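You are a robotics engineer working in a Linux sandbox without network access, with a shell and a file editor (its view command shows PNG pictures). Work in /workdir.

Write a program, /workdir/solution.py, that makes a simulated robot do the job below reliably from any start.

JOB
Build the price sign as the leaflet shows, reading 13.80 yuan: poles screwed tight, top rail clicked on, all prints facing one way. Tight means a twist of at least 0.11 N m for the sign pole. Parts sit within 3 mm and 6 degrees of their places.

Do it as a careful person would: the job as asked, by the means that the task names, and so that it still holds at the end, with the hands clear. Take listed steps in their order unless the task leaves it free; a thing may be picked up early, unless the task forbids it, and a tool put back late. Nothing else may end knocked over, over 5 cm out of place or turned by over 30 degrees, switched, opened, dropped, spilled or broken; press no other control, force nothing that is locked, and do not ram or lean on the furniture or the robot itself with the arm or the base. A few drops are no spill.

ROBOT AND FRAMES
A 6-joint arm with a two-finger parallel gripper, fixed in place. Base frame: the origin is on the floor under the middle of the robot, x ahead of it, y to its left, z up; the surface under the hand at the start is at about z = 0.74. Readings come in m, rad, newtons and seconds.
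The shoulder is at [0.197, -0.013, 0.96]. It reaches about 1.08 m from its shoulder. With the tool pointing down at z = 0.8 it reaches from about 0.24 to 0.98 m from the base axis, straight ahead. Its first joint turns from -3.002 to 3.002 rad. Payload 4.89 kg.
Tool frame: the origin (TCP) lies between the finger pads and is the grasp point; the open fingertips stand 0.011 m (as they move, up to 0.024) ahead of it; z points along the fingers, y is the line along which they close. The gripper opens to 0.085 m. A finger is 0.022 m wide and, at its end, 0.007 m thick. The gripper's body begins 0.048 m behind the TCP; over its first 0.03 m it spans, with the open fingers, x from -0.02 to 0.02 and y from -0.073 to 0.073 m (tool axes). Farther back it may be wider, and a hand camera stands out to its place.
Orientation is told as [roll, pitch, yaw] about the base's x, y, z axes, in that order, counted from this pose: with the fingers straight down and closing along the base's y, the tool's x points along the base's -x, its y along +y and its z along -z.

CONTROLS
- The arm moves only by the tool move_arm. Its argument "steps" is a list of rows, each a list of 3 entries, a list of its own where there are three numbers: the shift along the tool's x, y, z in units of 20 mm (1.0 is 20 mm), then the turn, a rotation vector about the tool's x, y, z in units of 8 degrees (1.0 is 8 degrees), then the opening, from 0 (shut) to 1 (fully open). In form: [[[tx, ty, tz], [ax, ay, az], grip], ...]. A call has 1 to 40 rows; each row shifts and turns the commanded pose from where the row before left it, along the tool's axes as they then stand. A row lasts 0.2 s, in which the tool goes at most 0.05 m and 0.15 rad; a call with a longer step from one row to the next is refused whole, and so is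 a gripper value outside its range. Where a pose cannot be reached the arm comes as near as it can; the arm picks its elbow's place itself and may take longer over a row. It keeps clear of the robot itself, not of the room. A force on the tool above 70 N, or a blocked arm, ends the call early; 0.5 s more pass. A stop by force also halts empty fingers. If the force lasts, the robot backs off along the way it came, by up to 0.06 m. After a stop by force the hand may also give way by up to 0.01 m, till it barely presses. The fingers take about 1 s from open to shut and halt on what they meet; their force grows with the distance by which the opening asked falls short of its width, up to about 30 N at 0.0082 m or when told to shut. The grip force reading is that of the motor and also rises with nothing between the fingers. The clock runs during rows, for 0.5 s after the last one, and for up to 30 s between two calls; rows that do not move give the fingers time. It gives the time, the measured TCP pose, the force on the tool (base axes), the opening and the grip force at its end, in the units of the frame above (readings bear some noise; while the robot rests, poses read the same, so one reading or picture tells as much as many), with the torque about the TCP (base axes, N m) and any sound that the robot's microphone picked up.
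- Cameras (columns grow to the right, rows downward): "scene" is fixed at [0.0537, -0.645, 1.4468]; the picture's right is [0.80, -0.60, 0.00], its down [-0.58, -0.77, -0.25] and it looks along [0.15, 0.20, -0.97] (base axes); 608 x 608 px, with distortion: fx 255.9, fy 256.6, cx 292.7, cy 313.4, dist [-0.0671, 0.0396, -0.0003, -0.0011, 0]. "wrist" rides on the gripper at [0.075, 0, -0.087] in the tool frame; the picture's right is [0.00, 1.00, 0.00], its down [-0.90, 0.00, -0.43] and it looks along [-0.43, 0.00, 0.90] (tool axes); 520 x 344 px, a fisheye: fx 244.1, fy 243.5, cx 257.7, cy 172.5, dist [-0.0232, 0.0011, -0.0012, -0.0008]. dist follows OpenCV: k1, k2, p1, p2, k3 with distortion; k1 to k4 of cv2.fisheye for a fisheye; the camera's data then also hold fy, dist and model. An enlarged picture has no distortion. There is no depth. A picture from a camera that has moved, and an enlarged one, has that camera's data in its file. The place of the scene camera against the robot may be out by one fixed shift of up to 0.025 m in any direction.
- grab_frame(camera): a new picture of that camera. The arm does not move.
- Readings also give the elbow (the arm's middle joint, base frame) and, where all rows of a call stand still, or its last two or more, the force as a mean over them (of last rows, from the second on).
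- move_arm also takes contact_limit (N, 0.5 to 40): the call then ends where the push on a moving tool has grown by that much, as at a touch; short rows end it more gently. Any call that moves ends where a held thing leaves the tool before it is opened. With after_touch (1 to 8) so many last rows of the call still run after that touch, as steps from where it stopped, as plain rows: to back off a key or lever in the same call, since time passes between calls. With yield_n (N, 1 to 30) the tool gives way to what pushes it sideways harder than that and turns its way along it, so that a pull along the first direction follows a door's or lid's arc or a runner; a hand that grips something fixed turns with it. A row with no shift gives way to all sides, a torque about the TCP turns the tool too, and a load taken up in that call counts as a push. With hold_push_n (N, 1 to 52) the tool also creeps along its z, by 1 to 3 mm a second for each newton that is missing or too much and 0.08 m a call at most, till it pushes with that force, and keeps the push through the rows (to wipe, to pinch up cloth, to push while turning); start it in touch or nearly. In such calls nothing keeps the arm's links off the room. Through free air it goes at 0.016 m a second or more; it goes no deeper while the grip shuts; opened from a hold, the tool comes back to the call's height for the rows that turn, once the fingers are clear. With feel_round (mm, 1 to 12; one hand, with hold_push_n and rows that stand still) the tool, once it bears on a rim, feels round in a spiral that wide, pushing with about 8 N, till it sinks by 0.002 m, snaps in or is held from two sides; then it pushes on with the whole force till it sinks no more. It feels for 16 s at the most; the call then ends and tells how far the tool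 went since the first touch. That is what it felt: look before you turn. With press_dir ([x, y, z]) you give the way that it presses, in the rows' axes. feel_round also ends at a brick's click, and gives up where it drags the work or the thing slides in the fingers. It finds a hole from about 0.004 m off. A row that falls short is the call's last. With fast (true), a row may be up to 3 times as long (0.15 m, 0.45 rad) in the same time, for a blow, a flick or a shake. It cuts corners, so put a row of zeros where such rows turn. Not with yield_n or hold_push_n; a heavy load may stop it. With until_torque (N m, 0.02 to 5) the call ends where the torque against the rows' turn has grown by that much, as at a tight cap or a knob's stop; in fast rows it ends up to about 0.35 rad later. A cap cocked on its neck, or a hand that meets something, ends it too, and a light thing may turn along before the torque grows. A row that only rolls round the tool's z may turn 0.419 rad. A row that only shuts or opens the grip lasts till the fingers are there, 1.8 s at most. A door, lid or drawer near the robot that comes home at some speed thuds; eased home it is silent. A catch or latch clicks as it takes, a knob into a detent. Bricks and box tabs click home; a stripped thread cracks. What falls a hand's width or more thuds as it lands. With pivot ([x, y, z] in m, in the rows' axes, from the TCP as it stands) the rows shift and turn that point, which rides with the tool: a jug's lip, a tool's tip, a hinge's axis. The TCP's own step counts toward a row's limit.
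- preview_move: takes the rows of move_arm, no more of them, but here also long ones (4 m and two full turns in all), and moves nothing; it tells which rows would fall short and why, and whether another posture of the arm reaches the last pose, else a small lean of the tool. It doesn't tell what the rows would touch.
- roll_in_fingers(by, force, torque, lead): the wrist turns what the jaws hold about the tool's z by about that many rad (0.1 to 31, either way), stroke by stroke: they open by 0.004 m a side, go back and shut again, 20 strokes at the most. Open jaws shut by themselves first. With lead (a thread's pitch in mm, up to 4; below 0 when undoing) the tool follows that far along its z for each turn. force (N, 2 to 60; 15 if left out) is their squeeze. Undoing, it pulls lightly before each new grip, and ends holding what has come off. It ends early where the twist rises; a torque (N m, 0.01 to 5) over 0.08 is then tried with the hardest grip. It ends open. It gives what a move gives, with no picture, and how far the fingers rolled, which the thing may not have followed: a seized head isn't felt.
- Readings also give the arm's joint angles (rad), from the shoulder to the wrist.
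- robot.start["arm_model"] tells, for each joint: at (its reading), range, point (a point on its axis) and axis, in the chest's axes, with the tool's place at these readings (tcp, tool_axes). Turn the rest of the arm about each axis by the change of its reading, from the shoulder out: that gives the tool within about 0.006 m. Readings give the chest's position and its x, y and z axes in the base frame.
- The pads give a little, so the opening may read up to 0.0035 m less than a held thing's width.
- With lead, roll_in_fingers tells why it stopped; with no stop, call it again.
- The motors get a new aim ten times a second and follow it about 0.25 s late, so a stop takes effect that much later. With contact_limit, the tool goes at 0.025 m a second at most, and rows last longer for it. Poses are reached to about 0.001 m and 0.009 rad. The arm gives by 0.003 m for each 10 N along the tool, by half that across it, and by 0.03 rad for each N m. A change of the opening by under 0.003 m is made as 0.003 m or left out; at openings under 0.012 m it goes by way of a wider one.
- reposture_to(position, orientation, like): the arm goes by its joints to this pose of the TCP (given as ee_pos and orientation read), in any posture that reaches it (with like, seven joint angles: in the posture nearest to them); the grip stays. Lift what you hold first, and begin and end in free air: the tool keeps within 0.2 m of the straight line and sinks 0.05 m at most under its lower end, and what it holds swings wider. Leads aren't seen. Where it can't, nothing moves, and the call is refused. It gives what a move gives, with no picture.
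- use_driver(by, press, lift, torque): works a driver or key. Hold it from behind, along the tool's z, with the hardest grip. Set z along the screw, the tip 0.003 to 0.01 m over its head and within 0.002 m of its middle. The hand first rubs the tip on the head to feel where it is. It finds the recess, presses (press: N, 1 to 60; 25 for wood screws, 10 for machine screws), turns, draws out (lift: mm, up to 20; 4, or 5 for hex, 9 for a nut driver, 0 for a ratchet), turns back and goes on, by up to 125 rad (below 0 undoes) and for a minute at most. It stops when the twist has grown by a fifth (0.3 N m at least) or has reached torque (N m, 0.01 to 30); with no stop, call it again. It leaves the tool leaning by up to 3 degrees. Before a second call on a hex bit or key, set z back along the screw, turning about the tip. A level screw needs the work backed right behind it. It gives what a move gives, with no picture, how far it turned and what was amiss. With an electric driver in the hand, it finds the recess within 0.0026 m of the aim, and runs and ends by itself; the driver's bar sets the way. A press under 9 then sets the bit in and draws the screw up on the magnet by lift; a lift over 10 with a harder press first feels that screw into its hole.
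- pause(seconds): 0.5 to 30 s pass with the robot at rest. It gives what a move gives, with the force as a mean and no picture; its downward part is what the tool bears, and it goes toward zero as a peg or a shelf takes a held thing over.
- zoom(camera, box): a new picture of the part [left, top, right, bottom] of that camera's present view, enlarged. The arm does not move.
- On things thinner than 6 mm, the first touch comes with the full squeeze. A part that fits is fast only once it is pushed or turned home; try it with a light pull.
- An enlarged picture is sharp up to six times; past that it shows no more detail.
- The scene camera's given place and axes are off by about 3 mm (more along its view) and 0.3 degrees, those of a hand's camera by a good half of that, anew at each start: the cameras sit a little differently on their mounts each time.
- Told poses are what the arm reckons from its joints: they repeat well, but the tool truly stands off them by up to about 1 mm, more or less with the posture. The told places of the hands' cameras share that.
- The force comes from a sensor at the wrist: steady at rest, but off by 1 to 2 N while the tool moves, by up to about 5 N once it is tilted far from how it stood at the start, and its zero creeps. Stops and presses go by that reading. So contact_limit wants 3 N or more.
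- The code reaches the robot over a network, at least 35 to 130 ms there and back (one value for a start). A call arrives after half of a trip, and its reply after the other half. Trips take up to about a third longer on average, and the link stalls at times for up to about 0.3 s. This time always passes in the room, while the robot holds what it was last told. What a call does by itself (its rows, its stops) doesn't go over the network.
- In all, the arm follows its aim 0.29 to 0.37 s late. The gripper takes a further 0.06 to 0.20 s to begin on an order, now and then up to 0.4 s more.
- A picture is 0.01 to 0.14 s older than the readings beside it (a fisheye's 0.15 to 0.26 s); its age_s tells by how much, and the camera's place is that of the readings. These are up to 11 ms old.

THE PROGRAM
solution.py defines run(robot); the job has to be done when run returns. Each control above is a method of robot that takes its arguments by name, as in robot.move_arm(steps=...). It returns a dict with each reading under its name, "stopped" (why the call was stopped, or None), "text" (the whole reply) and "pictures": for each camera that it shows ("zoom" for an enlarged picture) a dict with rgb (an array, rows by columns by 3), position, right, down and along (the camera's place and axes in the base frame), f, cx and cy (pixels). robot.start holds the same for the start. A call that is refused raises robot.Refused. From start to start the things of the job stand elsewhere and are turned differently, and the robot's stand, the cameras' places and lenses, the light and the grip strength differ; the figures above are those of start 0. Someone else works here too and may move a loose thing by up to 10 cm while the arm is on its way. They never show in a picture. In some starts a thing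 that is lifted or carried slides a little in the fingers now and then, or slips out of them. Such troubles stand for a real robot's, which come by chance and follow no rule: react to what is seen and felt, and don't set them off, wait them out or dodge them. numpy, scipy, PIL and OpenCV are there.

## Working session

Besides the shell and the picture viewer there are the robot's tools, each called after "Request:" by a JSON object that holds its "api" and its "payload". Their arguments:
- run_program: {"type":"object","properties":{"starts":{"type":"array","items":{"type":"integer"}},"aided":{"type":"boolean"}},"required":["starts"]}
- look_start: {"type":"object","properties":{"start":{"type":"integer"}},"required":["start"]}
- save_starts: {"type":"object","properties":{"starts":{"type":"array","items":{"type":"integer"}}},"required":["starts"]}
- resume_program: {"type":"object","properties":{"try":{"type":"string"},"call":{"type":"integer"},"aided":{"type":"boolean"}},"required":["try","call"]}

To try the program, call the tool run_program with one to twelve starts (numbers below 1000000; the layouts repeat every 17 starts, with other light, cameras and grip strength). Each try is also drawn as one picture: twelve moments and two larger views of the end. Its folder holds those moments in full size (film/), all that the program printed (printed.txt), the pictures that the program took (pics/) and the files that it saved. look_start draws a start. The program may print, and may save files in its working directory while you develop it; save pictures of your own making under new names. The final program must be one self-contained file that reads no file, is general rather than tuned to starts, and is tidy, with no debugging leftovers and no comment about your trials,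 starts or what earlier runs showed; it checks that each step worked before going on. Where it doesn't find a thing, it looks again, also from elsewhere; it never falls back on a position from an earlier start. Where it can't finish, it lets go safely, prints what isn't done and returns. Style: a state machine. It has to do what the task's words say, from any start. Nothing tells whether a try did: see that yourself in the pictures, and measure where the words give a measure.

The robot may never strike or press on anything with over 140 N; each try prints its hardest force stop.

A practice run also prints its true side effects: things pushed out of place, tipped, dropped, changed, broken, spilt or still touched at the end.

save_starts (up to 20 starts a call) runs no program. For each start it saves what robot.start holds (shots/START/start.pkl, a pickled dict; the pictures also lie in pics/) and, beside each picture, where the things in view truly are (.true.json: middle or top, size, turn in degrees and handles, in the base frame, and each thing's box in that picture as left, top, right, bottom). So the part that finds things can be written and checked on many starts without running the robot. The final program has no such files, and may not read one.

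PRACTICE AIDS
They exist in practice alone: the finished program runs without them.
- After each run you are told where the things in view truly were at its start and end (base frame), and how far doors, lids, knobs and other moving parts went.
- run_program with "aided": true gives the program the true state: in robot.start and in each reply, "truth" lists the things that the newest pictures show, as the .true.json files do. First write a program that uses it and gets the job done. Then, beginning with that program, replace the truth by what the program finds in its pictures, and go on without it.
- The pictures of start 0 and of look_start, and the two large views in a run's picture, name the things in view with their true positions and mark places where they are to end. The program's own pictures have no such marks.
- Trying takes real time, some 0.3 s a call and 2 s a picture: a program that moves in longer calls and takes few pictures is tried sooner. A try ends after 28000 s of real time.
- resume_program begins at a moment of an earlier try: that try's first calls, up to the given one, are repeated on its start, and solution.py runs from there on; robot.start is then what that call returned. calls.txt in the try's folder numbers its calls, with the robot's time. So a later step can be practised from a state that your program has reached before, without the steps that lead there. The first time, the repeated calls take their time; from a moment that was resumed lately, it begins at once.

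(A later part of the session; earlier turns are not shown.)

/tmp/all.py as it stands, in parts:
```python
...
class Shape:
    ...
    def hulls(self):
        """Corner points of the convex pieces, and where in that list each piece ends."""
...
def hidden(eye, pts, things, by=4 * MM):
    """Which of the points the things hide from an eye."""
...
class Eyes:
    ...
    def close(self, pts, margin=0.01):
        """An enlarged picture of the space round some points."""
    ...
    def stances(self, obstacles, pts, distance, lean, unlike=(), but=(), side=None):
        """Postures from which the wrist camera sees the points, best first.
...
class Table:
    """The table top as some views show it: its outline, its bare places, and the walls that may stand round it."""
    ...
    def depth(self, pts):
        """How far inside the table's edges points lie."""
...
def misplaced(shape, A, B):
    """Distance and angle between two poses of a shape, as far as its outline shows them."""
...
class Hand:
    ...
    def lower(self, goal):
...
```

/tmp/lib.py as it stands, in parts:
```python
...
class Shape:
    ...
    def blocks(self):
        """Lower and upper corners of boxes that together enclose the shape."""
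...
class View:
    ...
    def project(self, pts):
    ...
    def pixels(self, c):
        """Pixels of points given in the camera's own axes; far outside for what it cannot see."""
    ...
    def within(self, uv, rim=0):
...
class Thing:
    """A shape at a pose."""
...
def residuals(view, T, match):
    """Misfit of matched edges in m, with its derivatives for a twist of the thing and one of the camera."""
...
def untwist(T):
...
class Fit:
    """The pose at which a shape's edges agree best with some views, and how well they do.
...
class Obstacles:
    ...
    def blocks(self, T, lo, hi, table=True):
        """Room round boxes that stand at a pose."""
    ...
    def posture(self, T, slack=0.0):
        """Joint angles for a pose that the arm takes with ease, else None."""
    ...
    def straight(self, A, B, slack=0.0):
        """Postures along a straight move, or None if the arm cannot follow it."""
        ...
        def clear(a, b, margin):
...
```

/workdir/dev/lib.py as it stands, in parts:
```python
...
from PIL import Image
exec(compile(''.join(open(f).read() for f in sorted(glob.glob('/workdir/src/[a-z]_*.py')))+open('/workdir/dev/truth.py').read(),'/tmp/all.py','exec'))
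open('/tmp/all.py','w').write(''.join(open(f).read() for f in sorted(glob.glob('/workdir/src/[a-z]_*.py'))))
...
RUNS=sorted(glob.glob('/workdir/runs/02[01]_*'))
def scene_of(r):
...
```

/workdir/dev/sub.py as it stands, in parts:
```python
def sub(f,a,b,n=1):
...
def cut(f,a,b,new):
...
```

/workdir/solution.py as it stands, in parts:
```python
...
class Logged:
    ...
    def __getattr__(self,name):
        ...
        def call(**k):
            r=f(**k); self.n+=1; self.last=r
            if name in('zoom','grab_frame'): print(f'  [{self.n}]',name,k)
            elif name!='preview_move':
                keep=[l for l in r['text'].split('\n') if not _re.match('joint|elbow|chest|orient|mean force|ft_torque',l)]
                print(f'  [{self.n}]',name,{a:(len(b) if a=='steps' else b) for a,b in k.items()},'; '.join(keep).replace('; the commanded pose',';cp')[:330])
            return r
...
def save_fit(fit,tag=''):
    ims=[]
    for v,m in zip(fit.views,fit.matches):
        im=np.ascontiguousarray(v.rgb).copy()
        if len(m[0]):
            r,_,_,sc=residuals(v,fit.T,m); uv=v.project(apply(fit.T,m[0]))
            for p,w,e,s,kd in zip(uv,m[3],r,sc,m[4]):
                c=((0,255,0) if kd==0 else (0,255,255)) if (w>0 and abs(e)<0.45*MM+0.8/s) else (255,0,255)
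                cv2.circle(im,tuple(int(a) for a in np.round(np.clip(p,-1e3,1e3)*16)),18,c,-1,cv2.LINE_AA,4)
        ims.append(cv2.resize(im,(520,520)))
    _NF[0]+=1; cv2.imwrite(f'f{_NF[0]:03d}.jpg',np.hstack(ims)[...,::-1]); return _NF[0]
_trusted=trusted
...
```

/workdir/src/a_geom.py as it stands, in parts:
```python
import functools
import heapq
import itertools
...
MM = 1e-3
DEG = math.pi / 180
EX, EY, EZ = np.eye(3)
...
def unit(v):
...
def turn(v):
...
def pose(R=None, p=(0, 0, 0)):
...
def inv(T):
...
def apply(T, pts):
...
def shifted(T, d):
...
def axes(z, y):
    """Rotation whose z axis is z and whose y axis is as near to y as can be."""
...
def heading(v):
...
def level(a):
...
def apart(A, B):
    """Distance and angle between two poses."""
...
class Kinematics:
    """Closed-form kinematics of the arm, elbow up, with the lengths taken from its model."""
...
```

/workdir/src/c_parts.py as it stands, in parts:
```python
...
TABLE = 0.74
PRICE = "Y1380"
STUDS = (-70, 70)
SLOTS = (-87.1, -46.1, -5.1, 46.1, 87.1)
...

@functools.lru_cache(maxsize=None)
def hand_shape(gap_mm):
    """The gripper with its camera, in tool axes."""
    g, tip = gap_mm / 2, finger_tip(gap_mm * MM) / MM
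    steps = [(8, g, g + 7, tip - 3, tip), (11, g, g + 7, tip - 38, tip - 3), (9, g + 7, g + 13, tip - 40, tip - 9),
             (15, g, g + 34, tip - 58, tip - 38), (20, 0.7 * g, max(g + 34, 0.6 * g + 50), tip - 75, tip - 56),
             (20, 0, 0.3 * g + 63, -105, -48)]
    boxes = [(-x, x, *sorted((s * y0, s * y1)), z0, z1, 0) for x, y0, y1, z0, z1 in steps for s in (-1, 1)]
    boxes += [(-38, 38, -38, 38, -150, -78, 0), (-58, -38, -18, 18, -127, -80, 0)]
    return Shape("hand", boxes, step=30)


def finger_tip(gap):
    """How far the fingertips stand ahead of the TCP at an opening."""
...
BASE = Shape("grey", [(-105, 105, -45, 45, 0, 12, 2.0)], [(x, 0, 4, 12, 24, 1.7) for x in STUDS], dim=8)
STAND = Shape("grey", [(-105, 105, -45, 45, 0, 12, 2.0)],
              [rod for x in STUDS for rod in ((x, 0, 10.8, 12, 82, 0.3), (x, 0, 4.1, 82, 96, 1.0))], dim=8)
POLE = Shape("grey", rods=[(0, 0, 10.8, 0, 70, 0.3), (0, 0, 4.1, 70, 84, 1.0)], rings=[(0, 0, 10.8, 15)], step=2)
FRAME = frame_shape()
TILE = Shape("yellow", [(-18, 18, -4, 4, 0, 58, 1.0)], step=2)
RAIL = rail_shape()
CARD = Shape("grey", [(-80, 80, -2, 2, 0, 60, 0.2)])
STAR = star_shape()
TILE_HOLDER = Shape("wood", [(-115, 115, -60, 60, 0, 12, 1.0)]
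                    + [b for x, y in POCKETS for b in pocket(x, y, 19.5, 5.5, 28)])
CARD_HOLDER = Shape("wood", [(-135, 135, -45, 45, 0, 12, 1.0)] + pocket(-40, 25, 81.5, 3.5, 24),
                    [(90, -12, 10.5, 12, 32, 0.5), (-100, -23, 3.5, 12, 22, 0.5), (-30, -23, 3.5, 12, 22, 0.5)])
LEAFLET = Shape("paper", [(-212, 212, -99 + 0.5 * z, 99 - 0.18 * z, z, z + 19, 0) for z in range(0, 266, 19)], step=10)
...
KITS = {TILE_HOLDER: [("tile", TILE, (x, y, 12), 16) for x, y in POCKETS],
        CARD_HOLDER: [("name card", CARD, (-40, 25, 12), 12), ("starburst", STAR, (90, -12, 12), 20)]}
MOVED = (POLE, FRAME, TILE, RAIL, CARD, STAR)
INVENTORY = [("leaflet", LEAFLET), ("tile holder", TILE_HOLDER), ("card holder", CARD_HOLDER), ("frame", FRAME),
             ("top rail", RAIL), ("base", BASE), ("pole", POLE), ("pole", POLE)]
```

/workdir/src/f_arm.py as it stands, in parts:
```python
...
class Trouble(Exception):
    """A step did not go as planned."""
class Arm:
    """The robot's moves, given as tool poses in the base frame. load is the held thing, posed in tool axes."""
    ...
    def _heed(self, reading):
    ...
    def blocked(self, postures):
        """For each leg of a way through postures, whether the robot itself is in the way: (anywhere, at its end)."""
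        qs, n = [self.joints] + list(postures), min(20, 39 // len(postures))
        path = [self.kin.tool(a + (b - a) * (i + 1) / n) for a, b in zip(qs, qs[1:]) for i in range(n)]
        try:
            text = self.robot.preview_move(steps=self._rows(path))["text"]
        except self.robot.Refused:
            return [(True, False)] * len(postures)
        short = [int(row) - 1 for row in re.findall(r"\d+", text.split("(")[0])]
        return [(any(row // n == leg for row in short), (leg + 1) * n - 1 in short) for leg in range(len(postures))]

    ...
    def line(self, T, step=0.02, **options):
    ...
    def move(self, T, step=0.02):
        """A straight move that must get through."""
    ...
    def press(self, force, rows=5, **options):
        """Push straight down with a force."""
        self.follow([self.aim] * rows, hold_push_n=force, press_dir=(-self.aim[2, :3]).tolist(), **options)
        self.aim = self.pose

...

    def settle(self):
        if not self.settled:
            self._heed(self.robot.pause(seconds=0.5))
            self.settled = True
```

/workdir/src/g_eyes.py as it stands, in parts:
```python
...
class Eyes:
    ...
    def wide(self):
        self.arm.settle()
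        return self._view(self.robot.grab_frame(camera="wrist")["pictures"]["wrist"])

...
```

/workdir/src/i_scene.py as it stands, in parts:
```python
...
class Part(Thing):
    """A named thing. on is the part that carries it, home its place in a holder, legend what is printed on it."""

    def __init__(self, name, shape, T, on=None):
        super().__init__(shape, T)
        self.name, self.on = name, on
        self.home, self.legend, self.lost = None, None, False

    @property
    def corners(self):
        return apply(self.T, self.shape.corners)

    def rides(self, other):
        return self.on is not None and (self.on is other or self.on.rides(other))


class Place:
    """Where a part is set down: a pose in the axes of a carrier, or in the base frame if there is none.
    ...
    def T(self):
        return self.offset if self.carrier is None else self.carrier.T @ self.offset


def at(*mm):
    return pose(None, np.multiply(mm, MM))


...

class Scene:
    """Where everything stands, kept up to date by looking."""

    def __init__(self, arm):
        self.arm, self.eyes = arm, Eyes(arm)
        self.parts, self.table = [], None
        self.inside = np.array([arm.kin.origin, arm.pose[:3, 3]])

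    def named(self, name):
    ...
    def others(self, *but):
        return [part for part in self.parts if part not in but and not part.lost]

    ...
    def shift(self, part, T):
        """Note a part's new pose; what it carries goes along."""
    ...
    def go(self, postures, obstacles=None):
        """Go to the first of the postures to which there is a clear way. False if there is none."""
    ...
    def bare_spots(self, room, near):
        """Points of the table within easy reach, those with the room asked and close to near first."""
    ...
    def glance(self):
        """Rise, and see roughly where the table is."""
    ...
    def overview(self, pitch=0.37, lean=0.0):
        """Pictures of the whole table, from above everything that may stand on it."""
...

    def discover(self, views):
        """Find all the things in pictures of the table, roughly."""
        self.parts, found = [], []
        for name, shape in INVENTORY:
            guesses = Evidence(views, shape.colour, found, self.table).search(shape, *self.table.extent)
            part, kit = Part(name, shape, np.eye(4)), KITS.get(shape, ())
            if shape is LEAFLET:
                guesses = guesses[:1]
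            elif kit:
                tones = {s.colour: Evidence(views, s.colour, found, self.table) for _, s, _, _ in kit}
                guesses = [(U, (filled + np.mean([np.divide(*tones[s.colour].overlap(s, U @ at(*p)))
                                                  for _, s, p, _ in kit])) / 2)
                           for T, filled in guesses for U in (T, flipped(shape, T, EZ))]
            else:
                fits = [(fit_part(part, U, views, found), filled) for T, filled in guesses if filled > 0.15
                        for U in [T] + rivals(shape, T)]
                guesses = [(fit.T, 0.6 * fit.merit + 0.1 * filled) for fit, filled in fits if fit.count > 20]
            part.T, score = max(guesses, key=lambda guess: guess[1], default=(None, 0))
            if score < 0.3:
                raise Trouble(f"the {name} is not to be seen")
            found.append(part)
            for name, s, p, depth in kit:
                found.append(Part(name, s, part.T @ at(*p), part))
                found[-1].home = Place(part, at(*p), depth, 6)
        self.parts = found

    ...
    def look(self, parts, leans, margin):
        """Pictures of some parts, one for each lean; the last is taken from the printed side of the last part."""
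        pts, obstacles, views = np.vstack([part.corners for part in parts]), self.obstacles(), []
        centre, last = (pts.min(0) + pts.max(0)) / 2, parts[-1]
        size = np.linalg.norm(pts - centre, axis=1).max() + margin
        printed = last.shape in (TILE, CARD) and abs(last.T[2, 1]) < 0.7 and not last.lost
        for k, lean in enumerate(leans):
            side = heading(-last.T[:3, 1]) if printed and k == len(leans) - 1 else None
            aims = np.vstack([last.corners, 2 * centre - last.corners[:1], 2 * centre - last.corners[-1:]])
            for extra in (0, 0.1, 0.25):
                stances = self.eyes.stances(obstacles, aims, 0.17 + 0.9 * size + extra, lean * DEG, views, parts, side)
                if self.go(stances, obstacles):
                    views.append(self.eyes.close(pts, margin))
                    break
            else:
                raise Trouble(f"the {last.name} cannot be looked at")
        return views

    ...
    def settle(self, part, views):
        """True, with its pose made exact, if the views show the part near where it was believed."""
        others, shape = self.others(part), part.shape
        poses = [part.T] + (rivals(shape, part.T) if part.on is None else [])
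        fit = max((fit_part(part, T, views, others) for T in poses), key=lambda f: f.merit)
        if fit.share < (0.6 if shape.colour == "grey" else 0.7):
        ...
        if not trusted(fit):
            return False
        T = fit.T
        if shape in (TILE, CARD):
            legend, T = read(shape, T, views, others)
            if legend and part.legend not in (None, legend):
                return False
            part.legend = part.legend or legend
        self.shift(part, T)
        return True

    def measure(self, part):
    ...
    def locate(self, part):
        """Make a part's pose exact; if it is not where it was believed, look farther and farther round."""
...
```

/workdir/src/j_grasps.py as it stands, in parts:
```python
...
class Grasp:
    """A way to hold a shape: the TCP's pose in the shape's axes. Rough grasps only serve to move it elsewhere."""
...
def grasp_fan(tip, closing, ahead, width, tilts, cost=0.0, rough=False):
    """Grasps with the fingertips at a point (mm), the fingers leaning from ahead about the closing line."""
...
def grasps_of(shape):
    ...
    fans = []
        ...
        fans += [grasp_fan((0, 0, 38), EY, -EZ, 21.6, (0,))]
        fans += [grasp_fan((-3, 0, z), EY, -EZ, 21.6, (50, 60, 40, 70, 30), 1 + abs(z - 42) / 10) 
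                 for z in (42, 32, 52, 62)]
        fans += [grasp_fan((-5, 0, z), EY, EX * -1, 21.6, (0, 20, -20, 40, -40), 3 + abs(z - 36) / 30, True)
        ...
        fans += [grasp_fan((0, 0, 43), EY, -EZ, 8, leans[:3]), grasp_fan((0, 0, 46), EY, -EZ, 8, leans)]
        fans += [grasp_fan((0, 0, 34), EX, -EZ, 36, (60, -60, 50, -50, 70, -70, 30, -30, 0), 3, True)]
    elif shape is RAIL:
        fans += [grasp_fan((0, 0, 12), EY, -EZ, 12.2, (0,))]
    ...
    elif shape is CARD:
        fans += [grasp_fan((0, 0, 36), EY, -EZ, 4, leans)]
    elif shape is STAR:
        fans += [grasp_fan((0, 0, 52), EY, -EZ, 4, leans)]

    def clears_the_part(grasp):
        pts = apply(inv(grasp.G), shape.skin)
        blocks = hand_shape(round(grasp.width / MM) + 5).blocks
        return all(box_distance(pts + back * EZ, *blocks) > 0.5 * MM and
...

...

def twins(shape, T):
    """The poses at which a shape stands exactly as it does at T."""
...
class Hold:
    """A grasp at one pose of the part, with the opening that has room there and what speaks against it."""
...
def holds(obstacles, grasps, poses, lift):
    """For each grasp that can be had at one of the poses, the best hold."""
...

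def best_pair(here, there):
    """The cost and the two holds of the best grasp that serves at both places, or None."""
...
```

```bash
cd /workdir; python3 - <<'E'
import sys; sys.path.insert(0,'/workdir/dev')
from sub import *
sub('src/c_parts.py','''    steps = [(8, g, g + 7, tip - 3, tip), (11, g, g + 7, tip - 38, tip - 3), (9, g + 7, g + 13, tip - 40, tip - 9),
             (15, g''','''    steps = [(6.8, g, g + 7, tip - 1.3, tip), (9.3, g, g + 7, tip - 3.8, tip - 1.3),
             (11, g, g + 7, tip - 38, tip - 3.8), (9, g + 7, g + 13, tip - 40, tip - 9),
             (15, g''')
f='src/i_scene.py'
s=open(f).read().replace('part.lost','part.absent').replace('self.lost','self.absent').replace('last.lost','last.absent'); open(f,'w').write(s)
sub(f,'''    """A named thing. on is the part that carries it, home its place in a holder, legend what is printed on it."""''','''    """A named thing: on is the part that carries it, home its place in a holder, legend what is printed on it.

    It is absent while it is in the hand or has to be searched for.
    """''')
sub(f,'''class Scene:''','''def lowest(shape, T):
    """How far a shape's lowest point is above the table."""
    return float(apply(T, shape.hulls[0])[:, 2].min() - TABLE)


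def grounded(shape, T, eye):
    """A pose that was seen from an eye, laid true on the table if it nearly is."""
    up, middle = T[2, :3], apply(T, shape.middle)
    R = T[:3, :3] @ turn(np.cross(unit(np.where(np.abs(up) < 3 * DEG, 0, up)), up))
    U, ray = pose(R, middle - R @ shape.middle), eye - middle
    return shifted(U, -lowest(shape, U) * ray / ray[2]) if lowest(shape, U) < 4 * MM else T


class Scene:''')
sub(f,'''        T = fit.T
        if shape in (TILE, CARD):
            legend, T = read(shape, T, views, others)
''','''        T = fit.T
        if shape in (TILE, CARD):
            legend, T = read(shape, T, views, others)
''')
sub(f,'''            part.legend = part.legend or legend
        self.shift(part, T)''','''            part.legend = part.legend or legend
        if part.on is None and shape in MOVED:
            T = grounded(shape, T, np.mean([view.pose[:3, 3] for view in views], 0))
        self.shift(part, T)''')

f='src/j_grasps.py'
sub(f,'''@functools.lru_cache(maxsize=None)
def grasps_of''','''def edge_grasps(point, closing, thickness, width):
    """Rough grasps by the edges of a plate that lies on either face, the fingers just clear of the table."""
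    for up, tilt, side in itertools.product((EY, -EY), (30, -30, 42, -42, 0), (1, -1)):
        z = turn(closing * tilt * DEG) @ -up
        tip = point + up * (6.5 - thickness / 2) + 5.25 * z - 5.75 * np.sign(tilt) * np.cross(z, closing)
        yield Grasp(pose(axes(z, side * closing), tip * MM - z * finger_tip(width * MM)), width * MM, 3, True)


@functools.lru_cache(maxsize=None)
def grasps_of''')
sub(f,'''1 + abs(z - 42) / 10) 
''','''1 + abs(z - 42) / 10)
''')
sub(f,'''        fans += [grasp_fan((0, 0, 34), EX, -EZ, 36, (60, -60, 50, -50, 70, -70, 30, -30, 0), 3, True)]
''','''        fans += [grasp_fan((0, 0, 34), EY, -EZ, 8, (45, -45, 60, -60), 3, True), edge_grasps((0, 0, 36), EX, 8, 36)]
''')
sub(f,'''        fans += [grasp_fan((0, 0, 36), EY, -EZ, 4, leans)]
''','''        fans += [grasp_fan((0, 0, 36), EY, -EZ, 4, leans)]
        fans += [grasp_fan((x, 0, 36), EY, -EZ, 4, np.multiply(slants, np.sign(x)), 3, True) for x in (-45, 45)]
        fans += [edge_grasps((x, 0, 30), EZ, 4, 60) for x in (-40, 0, 40)]
''')
sub(f,'''        fans += [grasp_fan((0, 0, 52), EY, -EZ, 4, leans)]
''','''        fans += [grasp_fan((0, 0, 52), EY, -EZ, 4, leans), edge_grasps((0, 0, 57.8), EX, 5.4, 58)]
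''')
sub(f,'hand_shape(round(grasp.width / MM) + 5)','hand_shape(round(grasp.width / MM) + 6)')
cut(f,'def best_pair(here, there):',None,'') if False else None
s=open(f).read(); s=s[:s.index('def best_pair(here, there):')]+'''def rests(scene, part, obstacles):
    """Places where a part may be set down on its way, to be gripped anew."""
    shape, places, spots = part.shape, [], []
    if part.home is not None:
        places.append(part.home)
    if shape is CARD:
        places += [Place(part.home.carrier, part.home.offset @ at(0, 0, 80) @ pose(turn(EY * a * DEG)) @ at(0, 0, -30), 12, 6)
                   for a in (90, -90)]
    for spot in scene.bare_spots(shape.radius + 0.06, part.middle):
        if len(spots) < 3 and all(np.linalg.norm(spot - other) > 0.12 for other in spots):
            spots.append(spot)
    rolls = {POLE: (90,), FRAME: (0,), RAIL: (0, 90, -90), TILE: (0, 90, -90)}.get(shape, (90, -90))
    for spot, roll, k in itertools.product(spots, rolls, range(8)):
        T = pose(scene.table.T[:3, :3] @ turn(EZ * k * math.pi / 4) @ turn(EX * roll * DEG), spot) @ pose(p=-shape.middle)
        T = shifted(T, -lowest(shape, T) * EZ)
        if obstacles.blocks(T, *shape.blocks, table=False) > 0.02 and scene.table.depth(apply(T, shape.corners)).min() > 0.02:
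            places.append(Place(None, T))
    return places


def next_leg(scene, part, goal, here, shunned):
    """The hold to take here and the place and hold to go to: the goal, or else the best rest on the way to it."""
    obstacles, grasps = scene.obstacles(part), list(dict.fromkeys([*grasps_of(part.shape), *here]))

    def holds_at(place, choice):
        return holds(obstacles, choice, twins(part.shape, place.T), place.entry + 0.03)

    def best_leg(start, targets):
        legs = [(rest + g.cost + shunned[g] + start[g].cost + there[g].cost, start[g], place, there[g])
                for rest, place, there in targets for g in start if g in there]
        return min(legs, key=lambda leg: leg[0], default=None)

    targets, stops = [(0.0, goal, holds_at(goal, [g for g in grasps if not g.rough]))], None
    for _ in range(3):
        leg = best_leg(here, targets)
        if leg is not None:
            return leg[1:]
        stops = stops or [(place, holds_at(place, grasps)) for place in rests(scene, part, obstacles)]
        onward = [(best_leg(there, targets), place, there) for place, there in stops]
        targets = [(leg[0], place, there) for leg, place, there in onward if leg is not None]
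    raise Trouble(f"no grip was found that brings the {part.name} to its place")
'''
open(f,'w').write(s)
sub('src/a_geom.py','import functools\n','import collections\nimport enum\nimport functools\n')
sub('src/f_arm.py','''    def settle(self):''','''    def unscrew(self):
        self._heed(self.robot.roll_in_fingers(by=-5, force=30, torque=0.5, lead=-1.25))
        self.aim, self.opening = self.pose, self.gap

    def settle(self):''')
E
cat > src/k_hand.py <<'E'


# ---------------------------------------------------------------- taking and placing

class Hand:
    """Picks parts up and puts them in place, under the eye of the wrist camera.

    While the fingers are among things, way_out is the pose to draw back to and opening the one that has room there.
    """

    LIFT = 0.045

    def __init__(self, scene):
        self.scene, self.arm, self.eyes = scene, scene.arm, scene.eyes
        self.part, self.grasp = None, None
        self.way_out, self.opening = None, Arm.WIDEST

    def come_to(self, T):
        obstacles = self.scene.obstacles()
        q = obstacles.posture(T)
        if q is None or not self.scene.go([q], obstacles):
            raise Trouble("there is no clear way to where the hand should go")

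    def approach(self, part, hold):
        """Bring the open fingers round a part, looking once more on the way."""
        arm, G = self.arm, hold.grasp.G
        part.T = hold.T
        arm.grip(hold.opening)
        self.come_to(part.T @ G @ pose(p=-Hold.BACK * EZ))
        view = self.eyes.close(part.corners, 0.012)
        give = np.array([1.2 * MM, 1.2 * MM, 0.5 * MM, DEG, DEG, 1.5 * DEG])
        fit = Fit(part.shape, part.T, [view], give, pose(None, part.middle), self.scene.others(part), 4 * MM)
        if not trusted(fit):
            raise Trouble(f"the {part.name} is no longer where it was")
        self.scene.shift(part, fit.T)
        self.way_out, self.opening = arm.aim, hold.opening
        arm.move(part.T @ G @ pose(p=-0.03 * EZ))
        if not arm.line(part.T @ G, 0.005, contact_limit=7) and apart(arm.aim, part.T @ G)[0] > 2.5 * MM:
            raise Trouble(f"the fingers met something on the way to the {part.name}")

    def grip(self, part, hold):
        arm = self.arm
        self.approach(part, hold)
        arm.grip(0)
        self.part, self.grasp = part, hold.grasp
        if not self.holding or arm.gap > hold.grasp.width + 3 * MM:
            self.part = None
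            raise Trouble(f"the fingers did not close on the {part.name}")
        arm.load = Thing(part.shape, inv(arm.aim) @ part.T)
        part.on, part.absent = None, True

    @property
    def holding(self):
        return self.part is not None and self.arm.gap > max(1.5 * MM, self.grasp.width - 5 * MM)

    def lift(self):
        """Raise the held part, on a slant if something hangs over it."""
        arm, obstacles = self.arm, self.scene.obstacles()

        def room(way):
            tools = [shifted(arm.aim, way * s) for s in np.linspace(0.1, 1, 10)]
            if obstacles.straight(arm.aim, tools[-1]) is None:
                return -1.0
            return min(min(obstacles.hand(T, arm.gap), obstacles.blocks(T @ arm.load.T, *arm.load.shape.blocks, table=False))
                       for T in tools)

        way = self.LIFT * EZ
        if room(way) < -MM:
            ways = [way] + [way + r * level(k * math.pi / 4) for r in (0.015, 0.035) for k in range(8)]
            way = max(ways, key=lambda w: min(room(w), 3 * MM) - 0.04 * np.linalg.norm(w[:2]))
        self.way_out = shifted(arm.aim, way)
        arm.move(self.way_out, 0.008)
        self.way_out = None

    def inspect(self, more=()):
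        """See how the part sits in the fingers; more is a set of points to be had in the same picture."""
        arm, load = self.arm, self.arm.load
        view = self.eyes.close(np.vstack([apply(arm.aim @ load.T, load.shape.corners), *more]), 0.012)
        view.load = []
        pads, others = view.tool @ at(0, 0, 12), self.scene.others()

        def fitted(slide, swing, give):
            down = -pads[2, :3] * (1, 0, 1)
            guess = pads @ pose(turn(EY * swing * DEG), down * slide * MM) @ inv(pads) @ view.tool @ load.T
            give = (give * MM, 0.4 * MM, give * MM, 0.5 * DEG, 2 * give * DEG, 0.5 * DEG)
            return Fit(load.shape, guess, [view], give, pads, others, 5 * MM)

        fit = fitted(0, 0, 1.5)
        if fit.share < 0.85:
            fits = [fitted(slide, swing, 4) for slide in (0, 7, 14) for swing in (0, 9, -9, 20, -20)]
            fit = max([fit] + fits, key=lambda f: f.merit + 0.08 * (f is fit))
        if not trusted(fit):
            raise Trouble(f"the {self.part.name} is not in the fingers as it should be")
        load.T = inv(view.tool) @ fit.T
        view.load = [Thing(load.shape, fit.T)]
        return view

    def tool_for(self, T, up=0.0):
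        return shifted(T, up * EZ) @ inv(self.arm.load.T)

    def peek(self, place, up):
        """The tool pose near the hover from which the camera sees most of the carrier round the place."""
        arm, obstacles, hover, carrier = self.arm, self.scene.obstacles(), self.tool_for(place.T, up), place.carrier
        pts = apply(carrier.T, carrier.shape.samples[0])
        pts = pts[np.linalg.norm(pts - place.T[:3, 3], axis=1) < max(0.05, self.part.shape.radius)]
        best, lens = (-np.inf, hover), self.eyes.lens
        for r, a in [(0, 0)] + list(itertools.product((0.03, 0.055), np.arange(8) * math.pi / 4)):
            tool = shifted(hover, r * level(a + heading(hover[:3, 1])))
            way = obstacles.straight(hover, tool)
            if way and (r == 0 or min(obstacles.room(q, arm.gap, arm.load) for q in way) > 3 * MM):
                eye = tool @ self.eyes.mount
                screens = [Thing(hand_shape(round(arm.gap / MM)), tool), Thing(arm.load.shape, tool @ arm.load.T), carrier]
                seen = ~hidden(eye[:3, 3], pts, screens) & lens.within(lens.pixels(apply(inv(eye), pts)))
                best = max(best, (math.sqrt(seen.mean()) - 2 * r, tool), key=lambda b: b[0])
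        return best[1], pts

    def line_up(self, place):
        """Hold the part over its place, a little aside if it would hide it, and see both in one picture."""
        carrier, up = place.carrier, place.entry + 0.014
        if carrier is None:
            self.arm.move(self.tool_for(place.T, up))
            self.inspect()
            return
        tool, pts = self.peek(place, up)
        self.arm.move(tool)
        view = self.inspect([pts])
        give = np.array([MM, MM, 0.5 * MM, 0.3 * DEG, 0.3 * DEG, 0.5 * DEG])
        fit = Fit(carrier.shape, carrier.T, [view], give, pose(None, carrier.middle), self.scene.others(carrier), 4 * MM)
        if trusted(fit):
            self.scene.shift(carrier, fit.T)
        elif fit.expected > 25:
            raise Trouble(f"the {carrier.name} is no longer where it was")

    def height(self, place):
        return float((self.arm.pose @ self.arm.load.T)[2, 3] - place.T[2, 3])

    def seat(self, place):
        """Lower the held part into a place, feeling for it if the part stays on the rim."""
        arm = self.arm
        self.come_to(self.tool_for(place.T, place.entry + 0.03))
        for _ in range(3):
            self.line_up(place)
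            self.way_out = self.tool_for(place.T, place.entry + 0.02)
            arm.move(self.tool_for(place.T, place.entry + 0.004))
            arm.line(self.tool_for(place.T, -2.5 * MM), 0.002, contact_limit=4)
            if self.height(place) > place.rest and place.carrier is not None:
                arm.press(8, feel_round=3)
            if self.height(place) < place.rest:
                return
            arm.move(shifted(arm.aim, (place.entry + 0.012 - self.height(place)) * EZ), 0.005)
        raise Trouble(f"the {self.part.name} does not go into its place")

    def click(self):
        """Press the held part down, harder and harder. True once it has clicked."""
        for force in (15, 28, 40, 52):
            self.arm.press(force)
            if "click" in self.arm.reading["text"]:
                return True
        return False

    def let_go(self, opening, on=None):
        """Open the fingers and draw them back."""
        arm, part = self.arm, self.part
        part.T, part.on, part.absent = arm.aim @ arm.load.T, on, False
        self.part = arm.load = None
        self.way_out, self.opening = arm.aim @ pose(p=-Hold.BACK * EZ), opening
        self.withdraw()

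    def withdraw(self):
        """Get the hand out from among the things, with the part if it holds one."""
        arm, way_out = self.arm, self.way_out
        if self.part is not None and not self.holding:
            part, T = self.part, arm.aim @ arm.load.T
            part.T = shifted(T, min(0.0, 0.012 - lowest(part.shape, T)) * EZ)
            self.part = arm.load = None
        elif self.part is None and way_out is not None:
            arm.grip(self.opening)
        self.way_out = None
        if way_out is not None:
            arm.move(way_out, 0.01)

    def set_aside(self):
        """Lay the held part down on a bare spot by touch, however it sits in the fingers."""
        arm, part = self.arm, self.part
        obstacles, high = self.scene.obstacles(), 2 * part.shape.radius + 0.03
        tools = (pose(turn(EZ * k * math.pi / 3) @ arm.aim[:3, :3], spot + high * EZ)
                 for spot in self.scene.bare_spots(part.shape.radius + 0.08, arm.aim[:3, 3])[:12] for k in (0, 1, -1, 2, -2, 3))
        ways = (obstacles.straight(T, shifted(T, (0.02 - high) * EZ)) for T in tools)
        if self.scene.go((way[0] for way in ways if way), obstacles):
            high = arm.aim[2, 3] - TABLE
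        arm.line(shifted(arm.aim, (0.02 - high) * EZ), 0.005, contact_limit=5)
        self.let_go(min(Arm.WIDEST, arm.gap + 0.02))
        part.absent = True
E
cat > src/l_job.py <<'E'


# ---------------------------------------------------------------- the job

Step = collections.namedtuple("Step", "words part legend carrier place entry rest")
STEPS = [*(Step(f"screw on the {nth} pole", "pole", None, "base", (x, 0, 12), 12, 8)
           for nth, x in zip(("first", "second"), STUDS)),
         Step("set the frame on the poles", "frame", None, "base", (0, 0, 82), 14, 5),
         *(Step(f"put in the {glyph.replace('Y', 'yuan')} tile", "tile", glyph, "frame", (x, 0, 15.6), 40, 8)
           for glyph, x in zip(PRICE, SLOTS)),
         Step("click on the top rail", "top rail", None, "frame", (0, 0, 75.6), 8.4, 6),
         Step("put in the name card", "name card", None, "top rail", (-21.7, 0, 10.8), 13, 5),
         Step("put in the starburst", "starburst", None, "top rail", (92, 0, 10.8), 20, 6)]
State = enum.Enum("State", "SURVEY NEXT FIND PLAN TAKE PLACE SCREW CLICK CHECK REVIEW RECOVER GIVE_UP PARK END")


class Job:
    """The state machine. Each state is the method of that name, and gives the state that follows."""

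    PATIENCE = 8
    TORQUE = 0.2

    def __init__(self, robot):
        self.robot, self.arm = robot, Arm(robot)
        self.scene = Scene(self.arm)
        self.hand = Hand(self.scene)
        self.todo, self.done, self.views = list(STEPS), {}, []
        self.troubles, self.reviews, self.shunned = 0, 0, collections.Counter()
        self.part = self.goal = self.leg = None
        self.fastened = False

    def run(self):
        state = State.SURVEY
        while state is not State.END:
            try:
                state = getattr(self, state.name.lower())()
            except (Trouble, self.robot.Refused) as trouble:
                print(f"{state.name}: {trouble}")
                self.troubles += 1
                if state in (State.GIVE_UP, State.PARK):
                    state = State.PARK if state is State.GIVE_UP else State.END
                else:
                    state = State.RECOVER if self.troubles <= self.PATIENCE else State.GIVE_UP

    def survey(self):
        """Find the table and everything on it; each new attempt adds pictures from other places."""
        scene = self.scene
        if scene.table is None:
            self.views = scene.glance()
        self.views += scene.overview(0.37 - 0.03 * min(self.troubles, 3), 20 * (self.troubles % 2))
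        scene.table = Table(self.views, scene.inside)
        sharp = [view for view in self.views if view.fisheye is None]
        scene.discover(sharp)
        scene.calibrate(sharp)
        scene.locate(scene.named("base"))
        return State.NEXT

    def next(self):
        if not self.todo:
            return State.REVIEW
        step, base = self.todo[0], self.scene.named("base")
        if step.part == "frame":
            self.scene.parts = [part for part in self.scene.parts if part.shape is not POLE]
            base.shape = STAND
            base.T = max(twins(BASE, base.T), key=lambda T: T[:3, 1] @ (T[:3, 3] - self.arm.kin.origin))
        self.goal = Place(self.scene.named(step.carrier), at(*step.place), step.entry, step.rest)
        self.part, self.leg, self.fastened, self.troubles = None, None, False, 0
        self.shunned.clear()
        return State.FIND

    def choose(self, step):
        """The part that a step calls for: the nearest of its kind, and of the tiles the one with the right print."""
        spare = [part for part in self.scene.parts if part.name == step.part and part not in self.done.values()]
        spare.sort(key=lambda part: np.linalg.norm(part.middle - self.goal.carrier.middle))
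        for unread in [None] + (spare if step.legend else []):
            if unread is not None and unread.legend is None:
                self.scene.locate(unread)
            for part in spare:
                if step.legend in (None, part.legend):
                    return part
        raise Trouble(f"no tile reads {step.legend}")

    def error(self, part, goal):
        """How far a part is from its goal: sideways, in height, and in angle."""
        off = apply(inv(goal.T), part.middle) - part.shape.middle
        if part.shape is POLE:
            angle = misplaced(POLE, part.T, goal.T)[1]
        else:
            angle = min(apart(T, goal.T)[1] for T in twins(part.shape, part.T))
        return math.hypot(off[0], off[1]), abs(off[2]), angle

    def sits(self, part, goal):
        aside, high, angle = self.error(part, goal)
        return math.hypot(aside, high) < 2.5 * MM and angle < 5 * DEG

    def find(self):
        self.part = self.part or self.choose(self.todo[0])
        self.scene.locate(self.part)
        aside, high, angle = self.error(self.part, self.goal)
        needs_fastening = self.part.shape in (POLE, RAIL)
        if self.sits(self.part, self.goal) and (self.fastened or not needs_fastening):
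            return self.finish()
        if needs_fastening and aside < 5 * MM and high < 9 * MM and angle < 8 * DEG:
            return State.SCREW if self.part.shape is POLE else State.CLICK
        return State.PLAN

    def plan(self):
        scene, hand, part = self.scene, self.hand, self.part
        if hand.part is None:
            here = holds(scene.obstacles(part), grasps_of(part.shape), twins(part.shape, part.T), hand.LIFT)
        else:
            hand.grasp = Grasp(inv(self.arm.load.T), hand.grasp.width, 0, hand.grasp.rough or self.troubles % 3 == 0)
            here = {hand.grasp: None}
        self.leg = next_leg(scene, part, self.goal, here, self.shunned)
        return State.TAKE if hand.part is None else State.PLACE

    def take(self):
        self.hand.grip(self.part, self.leg[0])
        self.hand.lift()
        if self.hand.grasp.rough:
            self.hand.inspect()
        return State.PLACE

    def place(self):
        _, place, hold = self.leg
        self.hand.seat(place.at(hold.T))
        if place is self.goal and self.part.shape is RAIL:
            return State.CLICK
        self.hand.let_go(hold.opening, place.carrier)
        if place is not self.goal:
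            return State.FIND
        return State.SCREW if self.part.shape is POLE else State.CHECK

    def top_hold(self):
        """The best hold from straight above on the part where it stands."""
        part, obstacles = self.part, self.scene.obstacles(self.part)
        found = holds(obstacles, grasps_of(part.shape)[:2], twins(part.shape, part.T), 0.02)
        if not found:
            raise Trouble(f"the {part.name} cannot be reached from above")
        return min(found.values(), key=lambda hold: hold.cost + self.shunned[hold.grasp])

    def screw(self):
        """Screw the pole down till it is tight; if it bound before it was down, undo it a little first."""
        part = self.part
        part.T = shifted(self.goal.T, self.error(part, self.goal)[1] * EZ)
        part.on = self.goal.carrier
        self.hand.approach(part, self.top_hold())
        if self.fastened:
            self.arm.unscrew()
        self.fastened = any(self.arm.screw(self.TORQUE) for _ in range(3))
        self.hand.withdraw()
        if not self.fastened:
            raise Trouble("the pole does not get tight")
        part.T = self.goal.T
        return State.CHECK

    def click(self):
        hand = self.hand
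        if hand.part is None:
            hand.grip(self.part, self.top_hold())
        self.fastened = hand.click()
        hand.let_go(hand.grasp.width + 0.012, self.goal.carrier)
        return State.CHECK

    def check(self):
        part = self.part
        self.scene.locate(part)
        if not self.sits(part, self.goal):
            raise Trouble(f"the {part.name} does not sit in its place")
        if part.shape is RAIL and not self.fastened:
            raise Trouble("the top rail did not click")
        return self.finish()

    def finish(self):
        step = self.todo.pop(0)
        self.part.on, self.done[step] = self.goal.carrier, self.part
        self.part = self.goal = None
        print(f"Done: {step.words}.")
        return State.NEXT

    def review(self):
        """Look at the whole sign from the front. A card or starburst that is out of place is put in again."""
        scene = self.scene
        parts = [scene.named(name) for name in ("base", "frame", "top rail", "starburst", "name card")]
        views = scene.look(parts, (25, 60), 0.02)
        seen = {part: scene.settle(part, views) for part in parts}
        for step, part in list(self.done.items())[len(STUDS):]:
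            goal = Place(scene.named(step.carrier), at(*step.place))
            if part.shape is TILE:
                good = read(TILE, goal.T, views, scene.others(part))[0] in (None, step.legend)
            else:
                if not (seen[part] and self.sits(part, goal)):
                    scene.locate(part)
                good = self.sits(part, goal)
            if not good:
                self.todo.append(step)
                del self.done[step]
        self.reviews += 1
        if not self.todo:
            print("The sign is built.")
            return State.PARK
        return State.NEXT if self.reviews < 3 and all(step.carrier == "top rail" for step in self.todo) else State.GIVE_UP

    def recover(self):
        """Get clear, see what has become of the part and its carrier, and take the step up again from there."""
        hand, scene = self.hand, self.scene
        if self.leg is not None:
            self.shunned[self.leg[-1].grasp] += 0.5
        self.leg = None
        hand.withdraw()
        if self.goal is None:
            return State.REVIEW if self.done else State.SURVEY
        if hand.part is not None:
            try:
                hand.inspect()
            except Trouble:
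                hand.withdraw()
                if hand.part is not None:
                    hand.set_aside()
        if self.part is not None and self.part.absent and hand.part is None:
            scene.locate(self.part)
        scene.locate(self.goal.carrier)
        return State.FIND if hand.part is None else State.PLAN

    def give_up(self):
        print("Not done: " + ("; ".join(step.words for step in self.todo) or "the last look at the sign") + ".")
        self.hand.withdraw()
        if self.hand.part is not None:
            self.hand.set_aside()
        return State.PARK

    def park(self):
        """Leave the hand open, well above everything."""
        arm, scene = self.arm, self.scene
        if scene.table is not None:
            spots = scene.bare_spots(0.25, arm.aim[:3, 3])[:1]
            scene.go(q for spot in spots for q in scene.eyes.stances(scene.obstacles(), spot[None], 0.45, 0))
        if self.hand.part is None:
            arm.grip(arm.WIDEST)
        return State.END


def run(robot):
    Job(robot).run()
E
python3 - <<'E'
import sys; sys.path.insert(0,'/workdir/dev')
from sub import *
sub('src/i_scene.py','''        return self.offset if self.carrier is None else self.carrier.T @ self.offset
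''','''        return self.offset if self.carrier is None else self.carrier.T @ self.offset

    def at(self, T):
        """The same place, for the part at another pose."""
        return Place(self.carrier, self.offset @ inv(self.T) @ T, self.entry / MM, self.rest / MM)
''')
sub('src/j_grasps.py','''        legs = [(rest + g.cost + shunned[g] + start[g].cost + there[g].cost, start[g], place, there[g])''','''        legs = [(rest + g.cost + shunned[g] + (start[g].cost if start[g] else 0) + there[g].cost, start[g], place, there[g])''')
E
cat > dev/log.py <<'E'

import re as _re, builtins as _b, time as _t, pickle as _pk, traceback as _tb
_LOG=open('log.txt','w'); _T0=_t.time()
def print(*a,**k):
    _b.print(*a,file=_LOG,flush=True)
    if a and isinstance(a[0],str) and _re.match('[A-Z_]+: |Not done|The sign|CRASH',a[0]): _b.print(*a)
np.set_printoptions(precision=1,suppress=True,linewidth=200)
class Logged:
    def __init__(self,robot):
        self._r=robot; self.start=robot.start; self.Refused=robot.Refused; self.n=0; self.last=robot.start
    def __getattr__(self,name):
        if name.startswith('_'): raise AttributeError(name)
        f=getattr(self._r,name)
        def call(**k):
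            r=f(**k); self.n+=1; self.last=r
            if name in('zoom','grab_frame'): print(f'  [{self.n}]',name,k)
            elif name!='preview_move':
                keep=[l for l in r['text'].split('\n') if not _re.match('joint|elbow|chest|orient|mean force|ft_torque|grasp_force',l)]
                print(f'  [{self.n}]',name,{a:(len(b) if a=='steps' else b) for a,b in k.items() if a!='press_dir'},'; '.join(keep).replace('; the commanded pose',';cp')[:430])
            return r
        return call
_NF=[0]
def save_fit(fit,tag=''):
    ims=[]
    for v,m in list(zip(fit.views,fit.matches))[:3]:
        im=np.ascontiguousarray(v.rgb).copy()
        if len(m[0]):
            r,_,_,sc=residuals(v,fit.T,m); uv=v.project(apply(fit.T,m[0]))
            for p,w,e,s,kd in zip(uv,m[3],r,sc,m[4]):
                c=((0,255,0) if kd==0 else (0,255,255)) if (w>0 and abs(e)<0.45*MM+0.8/s) else (255,0,255)
                cv2.circle(im,tuple(int(a) for a in np.round(np.clip(p,-1e3,1e3)*16)),18,c,-1,cv2.LINE_AA,4)
        ims.append(cv2.resize(im,(520,520)))
    _NF[0]+=1; cv2.imwrite(f'f{_NF[0]:03d}.jpg',np.hstack(ims)[...,::-1]); return _NF[0]
SHAPE_NAMES={globals()[n]:n for n in 'BASE STAND POLE FRAME TILE RAIL CARD STAR TILE_HOLDER CARD_HOLDER LEAFLET'.split()}
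_trusted=trusted
def trusted(fit):
    import sys
    ok=_trusted(fit); d=untwist(inv(fit.guess)@fit.T)
    print('      fit',save_fit(fit),sys._getframe(1).f_code.co_name,SHAPE_NAMES[fit.shape],'OK' if ok else 'BAD','%.2f'%fit.share,fit.count,d[:3]*1000,d[3:]/DEG); return ok
def _wrap(cls,name,show):
    f=getattr(cls,name)
    def g(self,*a,**k):
        r=f(self,*a,**k); s=show(self,r,*a)
        if s: print('    ',name,s)
        return r
    setattr(cls,name,g)
_wrap(Hand,'height',lambda s,r,p:'%.1f off %s'%(r*1000,untwist(inv(p.T)@s.arm.pose@s.arm.load.T)[:2]*1000))
_wrap(Job,'error',lambda s,r,p,g:r[0]<0.03 and '%s %.1f %.1f %.1f°'%(p.name,r[0]*1000,r[1]*1000,r[2]/DEG))
_wrap(Job,'plan',lambda s,r:'%s rough=%s w=%.0f open=%s goal=%s carrier=%s z=%s p=%s'%(s.part.name,s.leg[2].grasp.rough,s.leg[2].grasp.width*1000,[round(h.opening*1000) for h in (s.leg[0],s.leg[2]) if h],s.leg[1] is s.goal,s.leg[1].carrier and s.leg[1].carrier.name,s.leg[2].grasp.G[:3,2],s.leg[2].grasp.G[:3,3]*1000))
_wrap(Scene,'discover',lambda s,r,v:' '.join('%s(%.0f,%.0f)'%(p.name,*(p.middle[:2]*1000)) for p in s.parts if p.on is None))
_wrap(Scene,'guesses',lambda s,r,p,*a:p.name+' '+' '.join(str(np.round(apply(T,p.shape.middle)*1000).astype(int)) for T in r))
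_read=read
def read(shape,T,views,others):
    r=_read(shape,T,views,others); print('      read',r[0],'' if r[1] is T else 'FLIPPED'); return r
_calibrate=calibrate
def calibrate(v):
    r=_calibrate(v); print('     cal %.2f'%r,untwist(v[0].camera.fix)*1000); return r
def _state(name):
    f=getattr(Job,name)
    def g(self):
        print('==',name,'call',self.robot.n,'t %.0f'%self.robot.last['t'],'real %.0f'%(_t.time()-_T0)); return f(self)
    setattr(Job,name,g)
for _s in State:
    if _s is not State.END: _state(_s.name.lower())
def run(robot):
    job=Job(Logged(robot))
    if 'prepare' in globals(): prepare(job)
    try: job.run()
    except Exception: print('CRASH '+_tb.format_exc())
E
cat > dev/lg <<'E'
#!/bin/bash
# condensed log: drop plain moves/pictures
f=$(ls -d /workdir/runs/$1* | head -1)/log.txt
grep -v -E "^  \[[0-9]+\] (zoom|pause|grab_frame)" $f | grep -v -P "^  \[[0-9]+\] move_arm \{'steps': [0-9]+\} t:.*finger_gap: [0-9.-]+$" | sed -E "s/ee_pos: //; s/ft_force: /F/; s/finger_gap: /gap /; s/move_arm \{'steps': /mv{/; s/'//g" | cut -c1-${2:-250}
E
cat > dev/t_x.py <<'E'
exec(open('/workdir/dev/lib.py').read())
for sh in MOVED: print(len(grasps_of(sh)),sum(g.rough for g in grasps_of(sh)))
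# lying plates: finger clearance
d,sc=scene_of(RUNS[0]); kin=Kinematics(pickle.load(open('/workdir/shots/18/start.pkl','rb')))
class A: pass
sc.arm=A(); sc.arm.kin=kin
base=sc.named('base'); goalF=base.T@at(0,0,82)
for sh,name,off,e in ((TILE,'tile',(0,0,82+15.6),40),(CARD,'name card',(-21.7,0,82+86),13),(STAR,'starburst',(92,0,82+86),20),(RAIL,'top rail',(0,0,82+75.6),8),(FRAME,'frame',(0,0,82),14)):
    part=sc.named(name); keep=part.T
    if sh in (TILE,CARD,STAR):
        h=sc.named('tile holder' if sh is TILE else 'card holder'); part.home=Place(h,inv(h.T)@part.T,12,6)
    spot=sc.bare_spots(0.15,part.middle)[0]
    for yaw in range(0,360,60):
        T=pose(turn(EZ*yaw*DEG)@turn(EX*(85 if sh is FRAME else 90)*DEG),spot)@pose(p=-sh.middle); part.T=shifted(T,-lowest(sh,T)*EZ); goal=Place(base,at(*off),e,5); out=[]; t0=time.time()
        try:
            for _ in range(3):
                here=holds(sc.obstacles(part),grasps_of(sh),twins(sh,part.T),0.045)
                a,p,b=next_leg(sc,part,goal,here,collections.Counter()); part.T=b.T
                out.append('%d:%s/%.0f'%(len(here),'goal' if p is goal else p.carrier.name if p.carrier else 'table',math.acos(np.clip(b.T[2,2],-1,1))/DEG))
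                if p is goal: break
        except Trouble as ex: out.append('FAIL %d'%len(here))
        print(name,yaw,out,'%.1fs'%(time.time()-t0),flush=True)
    part.T=keep
E
python3 dev/t_x.py
```

```text
112 70
109 88
48 28
75 73
94 80
34 20
tile 0 ['3:table/0', '31:goal/0'] 3.4s
tile 60 ['7:table/0', '31:goal/0'] 4.1s
tile 120 ['10:table/0', '31:goal/0'] 4.0s
tile 180 ['3:table/90', '5:table/0', '26:goal/0'] 7.5s
tile 240 ['6:table/90', '5:table/0', '26:goal/0'] 8.1s
tile 300 ['10:table/0', '31:goal/0'] 4.0s
name card 0 ['FAIL 30'] 3.3s
name card 60 ['FAIL 20'] 3.2s
name card 120 ['FAIL 17'] 2.7s
name card 180 ['FAIL 30'] 3.3s
name card 240 ['FAIL 20'] 3.2s
name card 300 ['FAIL 17'] 2.8s
starburst 0 ['6:card holder/0', '20:goal/0'] 3.2s
starburst 60 ['14:card holder/0', '20:goal/0'] 3.2s
starburst 120 ['16:card holder/0', '20:goal/0'] 3.4s
starburst 180 ['6:table/90', '10:card holder/0', '20:goal/0'] 6.5s
starburst 240 ['12:table/90', '10:card holder/0', '20:goal/0'] 7.6s
starburst 300 ['20:card holder/0', '20:goal/0'] 3.7s
top rail 0 ['2:table/0', '29:goal/0'] 3.9s
top rail 60 ['7:table/0', '41:goal/0'] 3.2s
top rail 120 ['FAIL 0'] 2.1s
top rail 180 ['FAIL 0'] 3.8s
top rail 240 ['4:table/0', '41:goal/0'] 2.1s
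top rail 300 ['7:table/0', '27:goal/0'] 2.4s
frame 0 ['9:table/0', '97:goal/0'] 6.1s
frame 60 ['16:table/0', '77:goal/0'] 4.1s
frame 120 ['8:table/0', '101:goal/0'] 3.9s
frame 180 ['FAIL 0'] 4.0s
frame 240 ['6:table/0', '77:goal/0'] 3.0s
frame 300 ['14:table/0', '77:goal/0'] 3.9s
```

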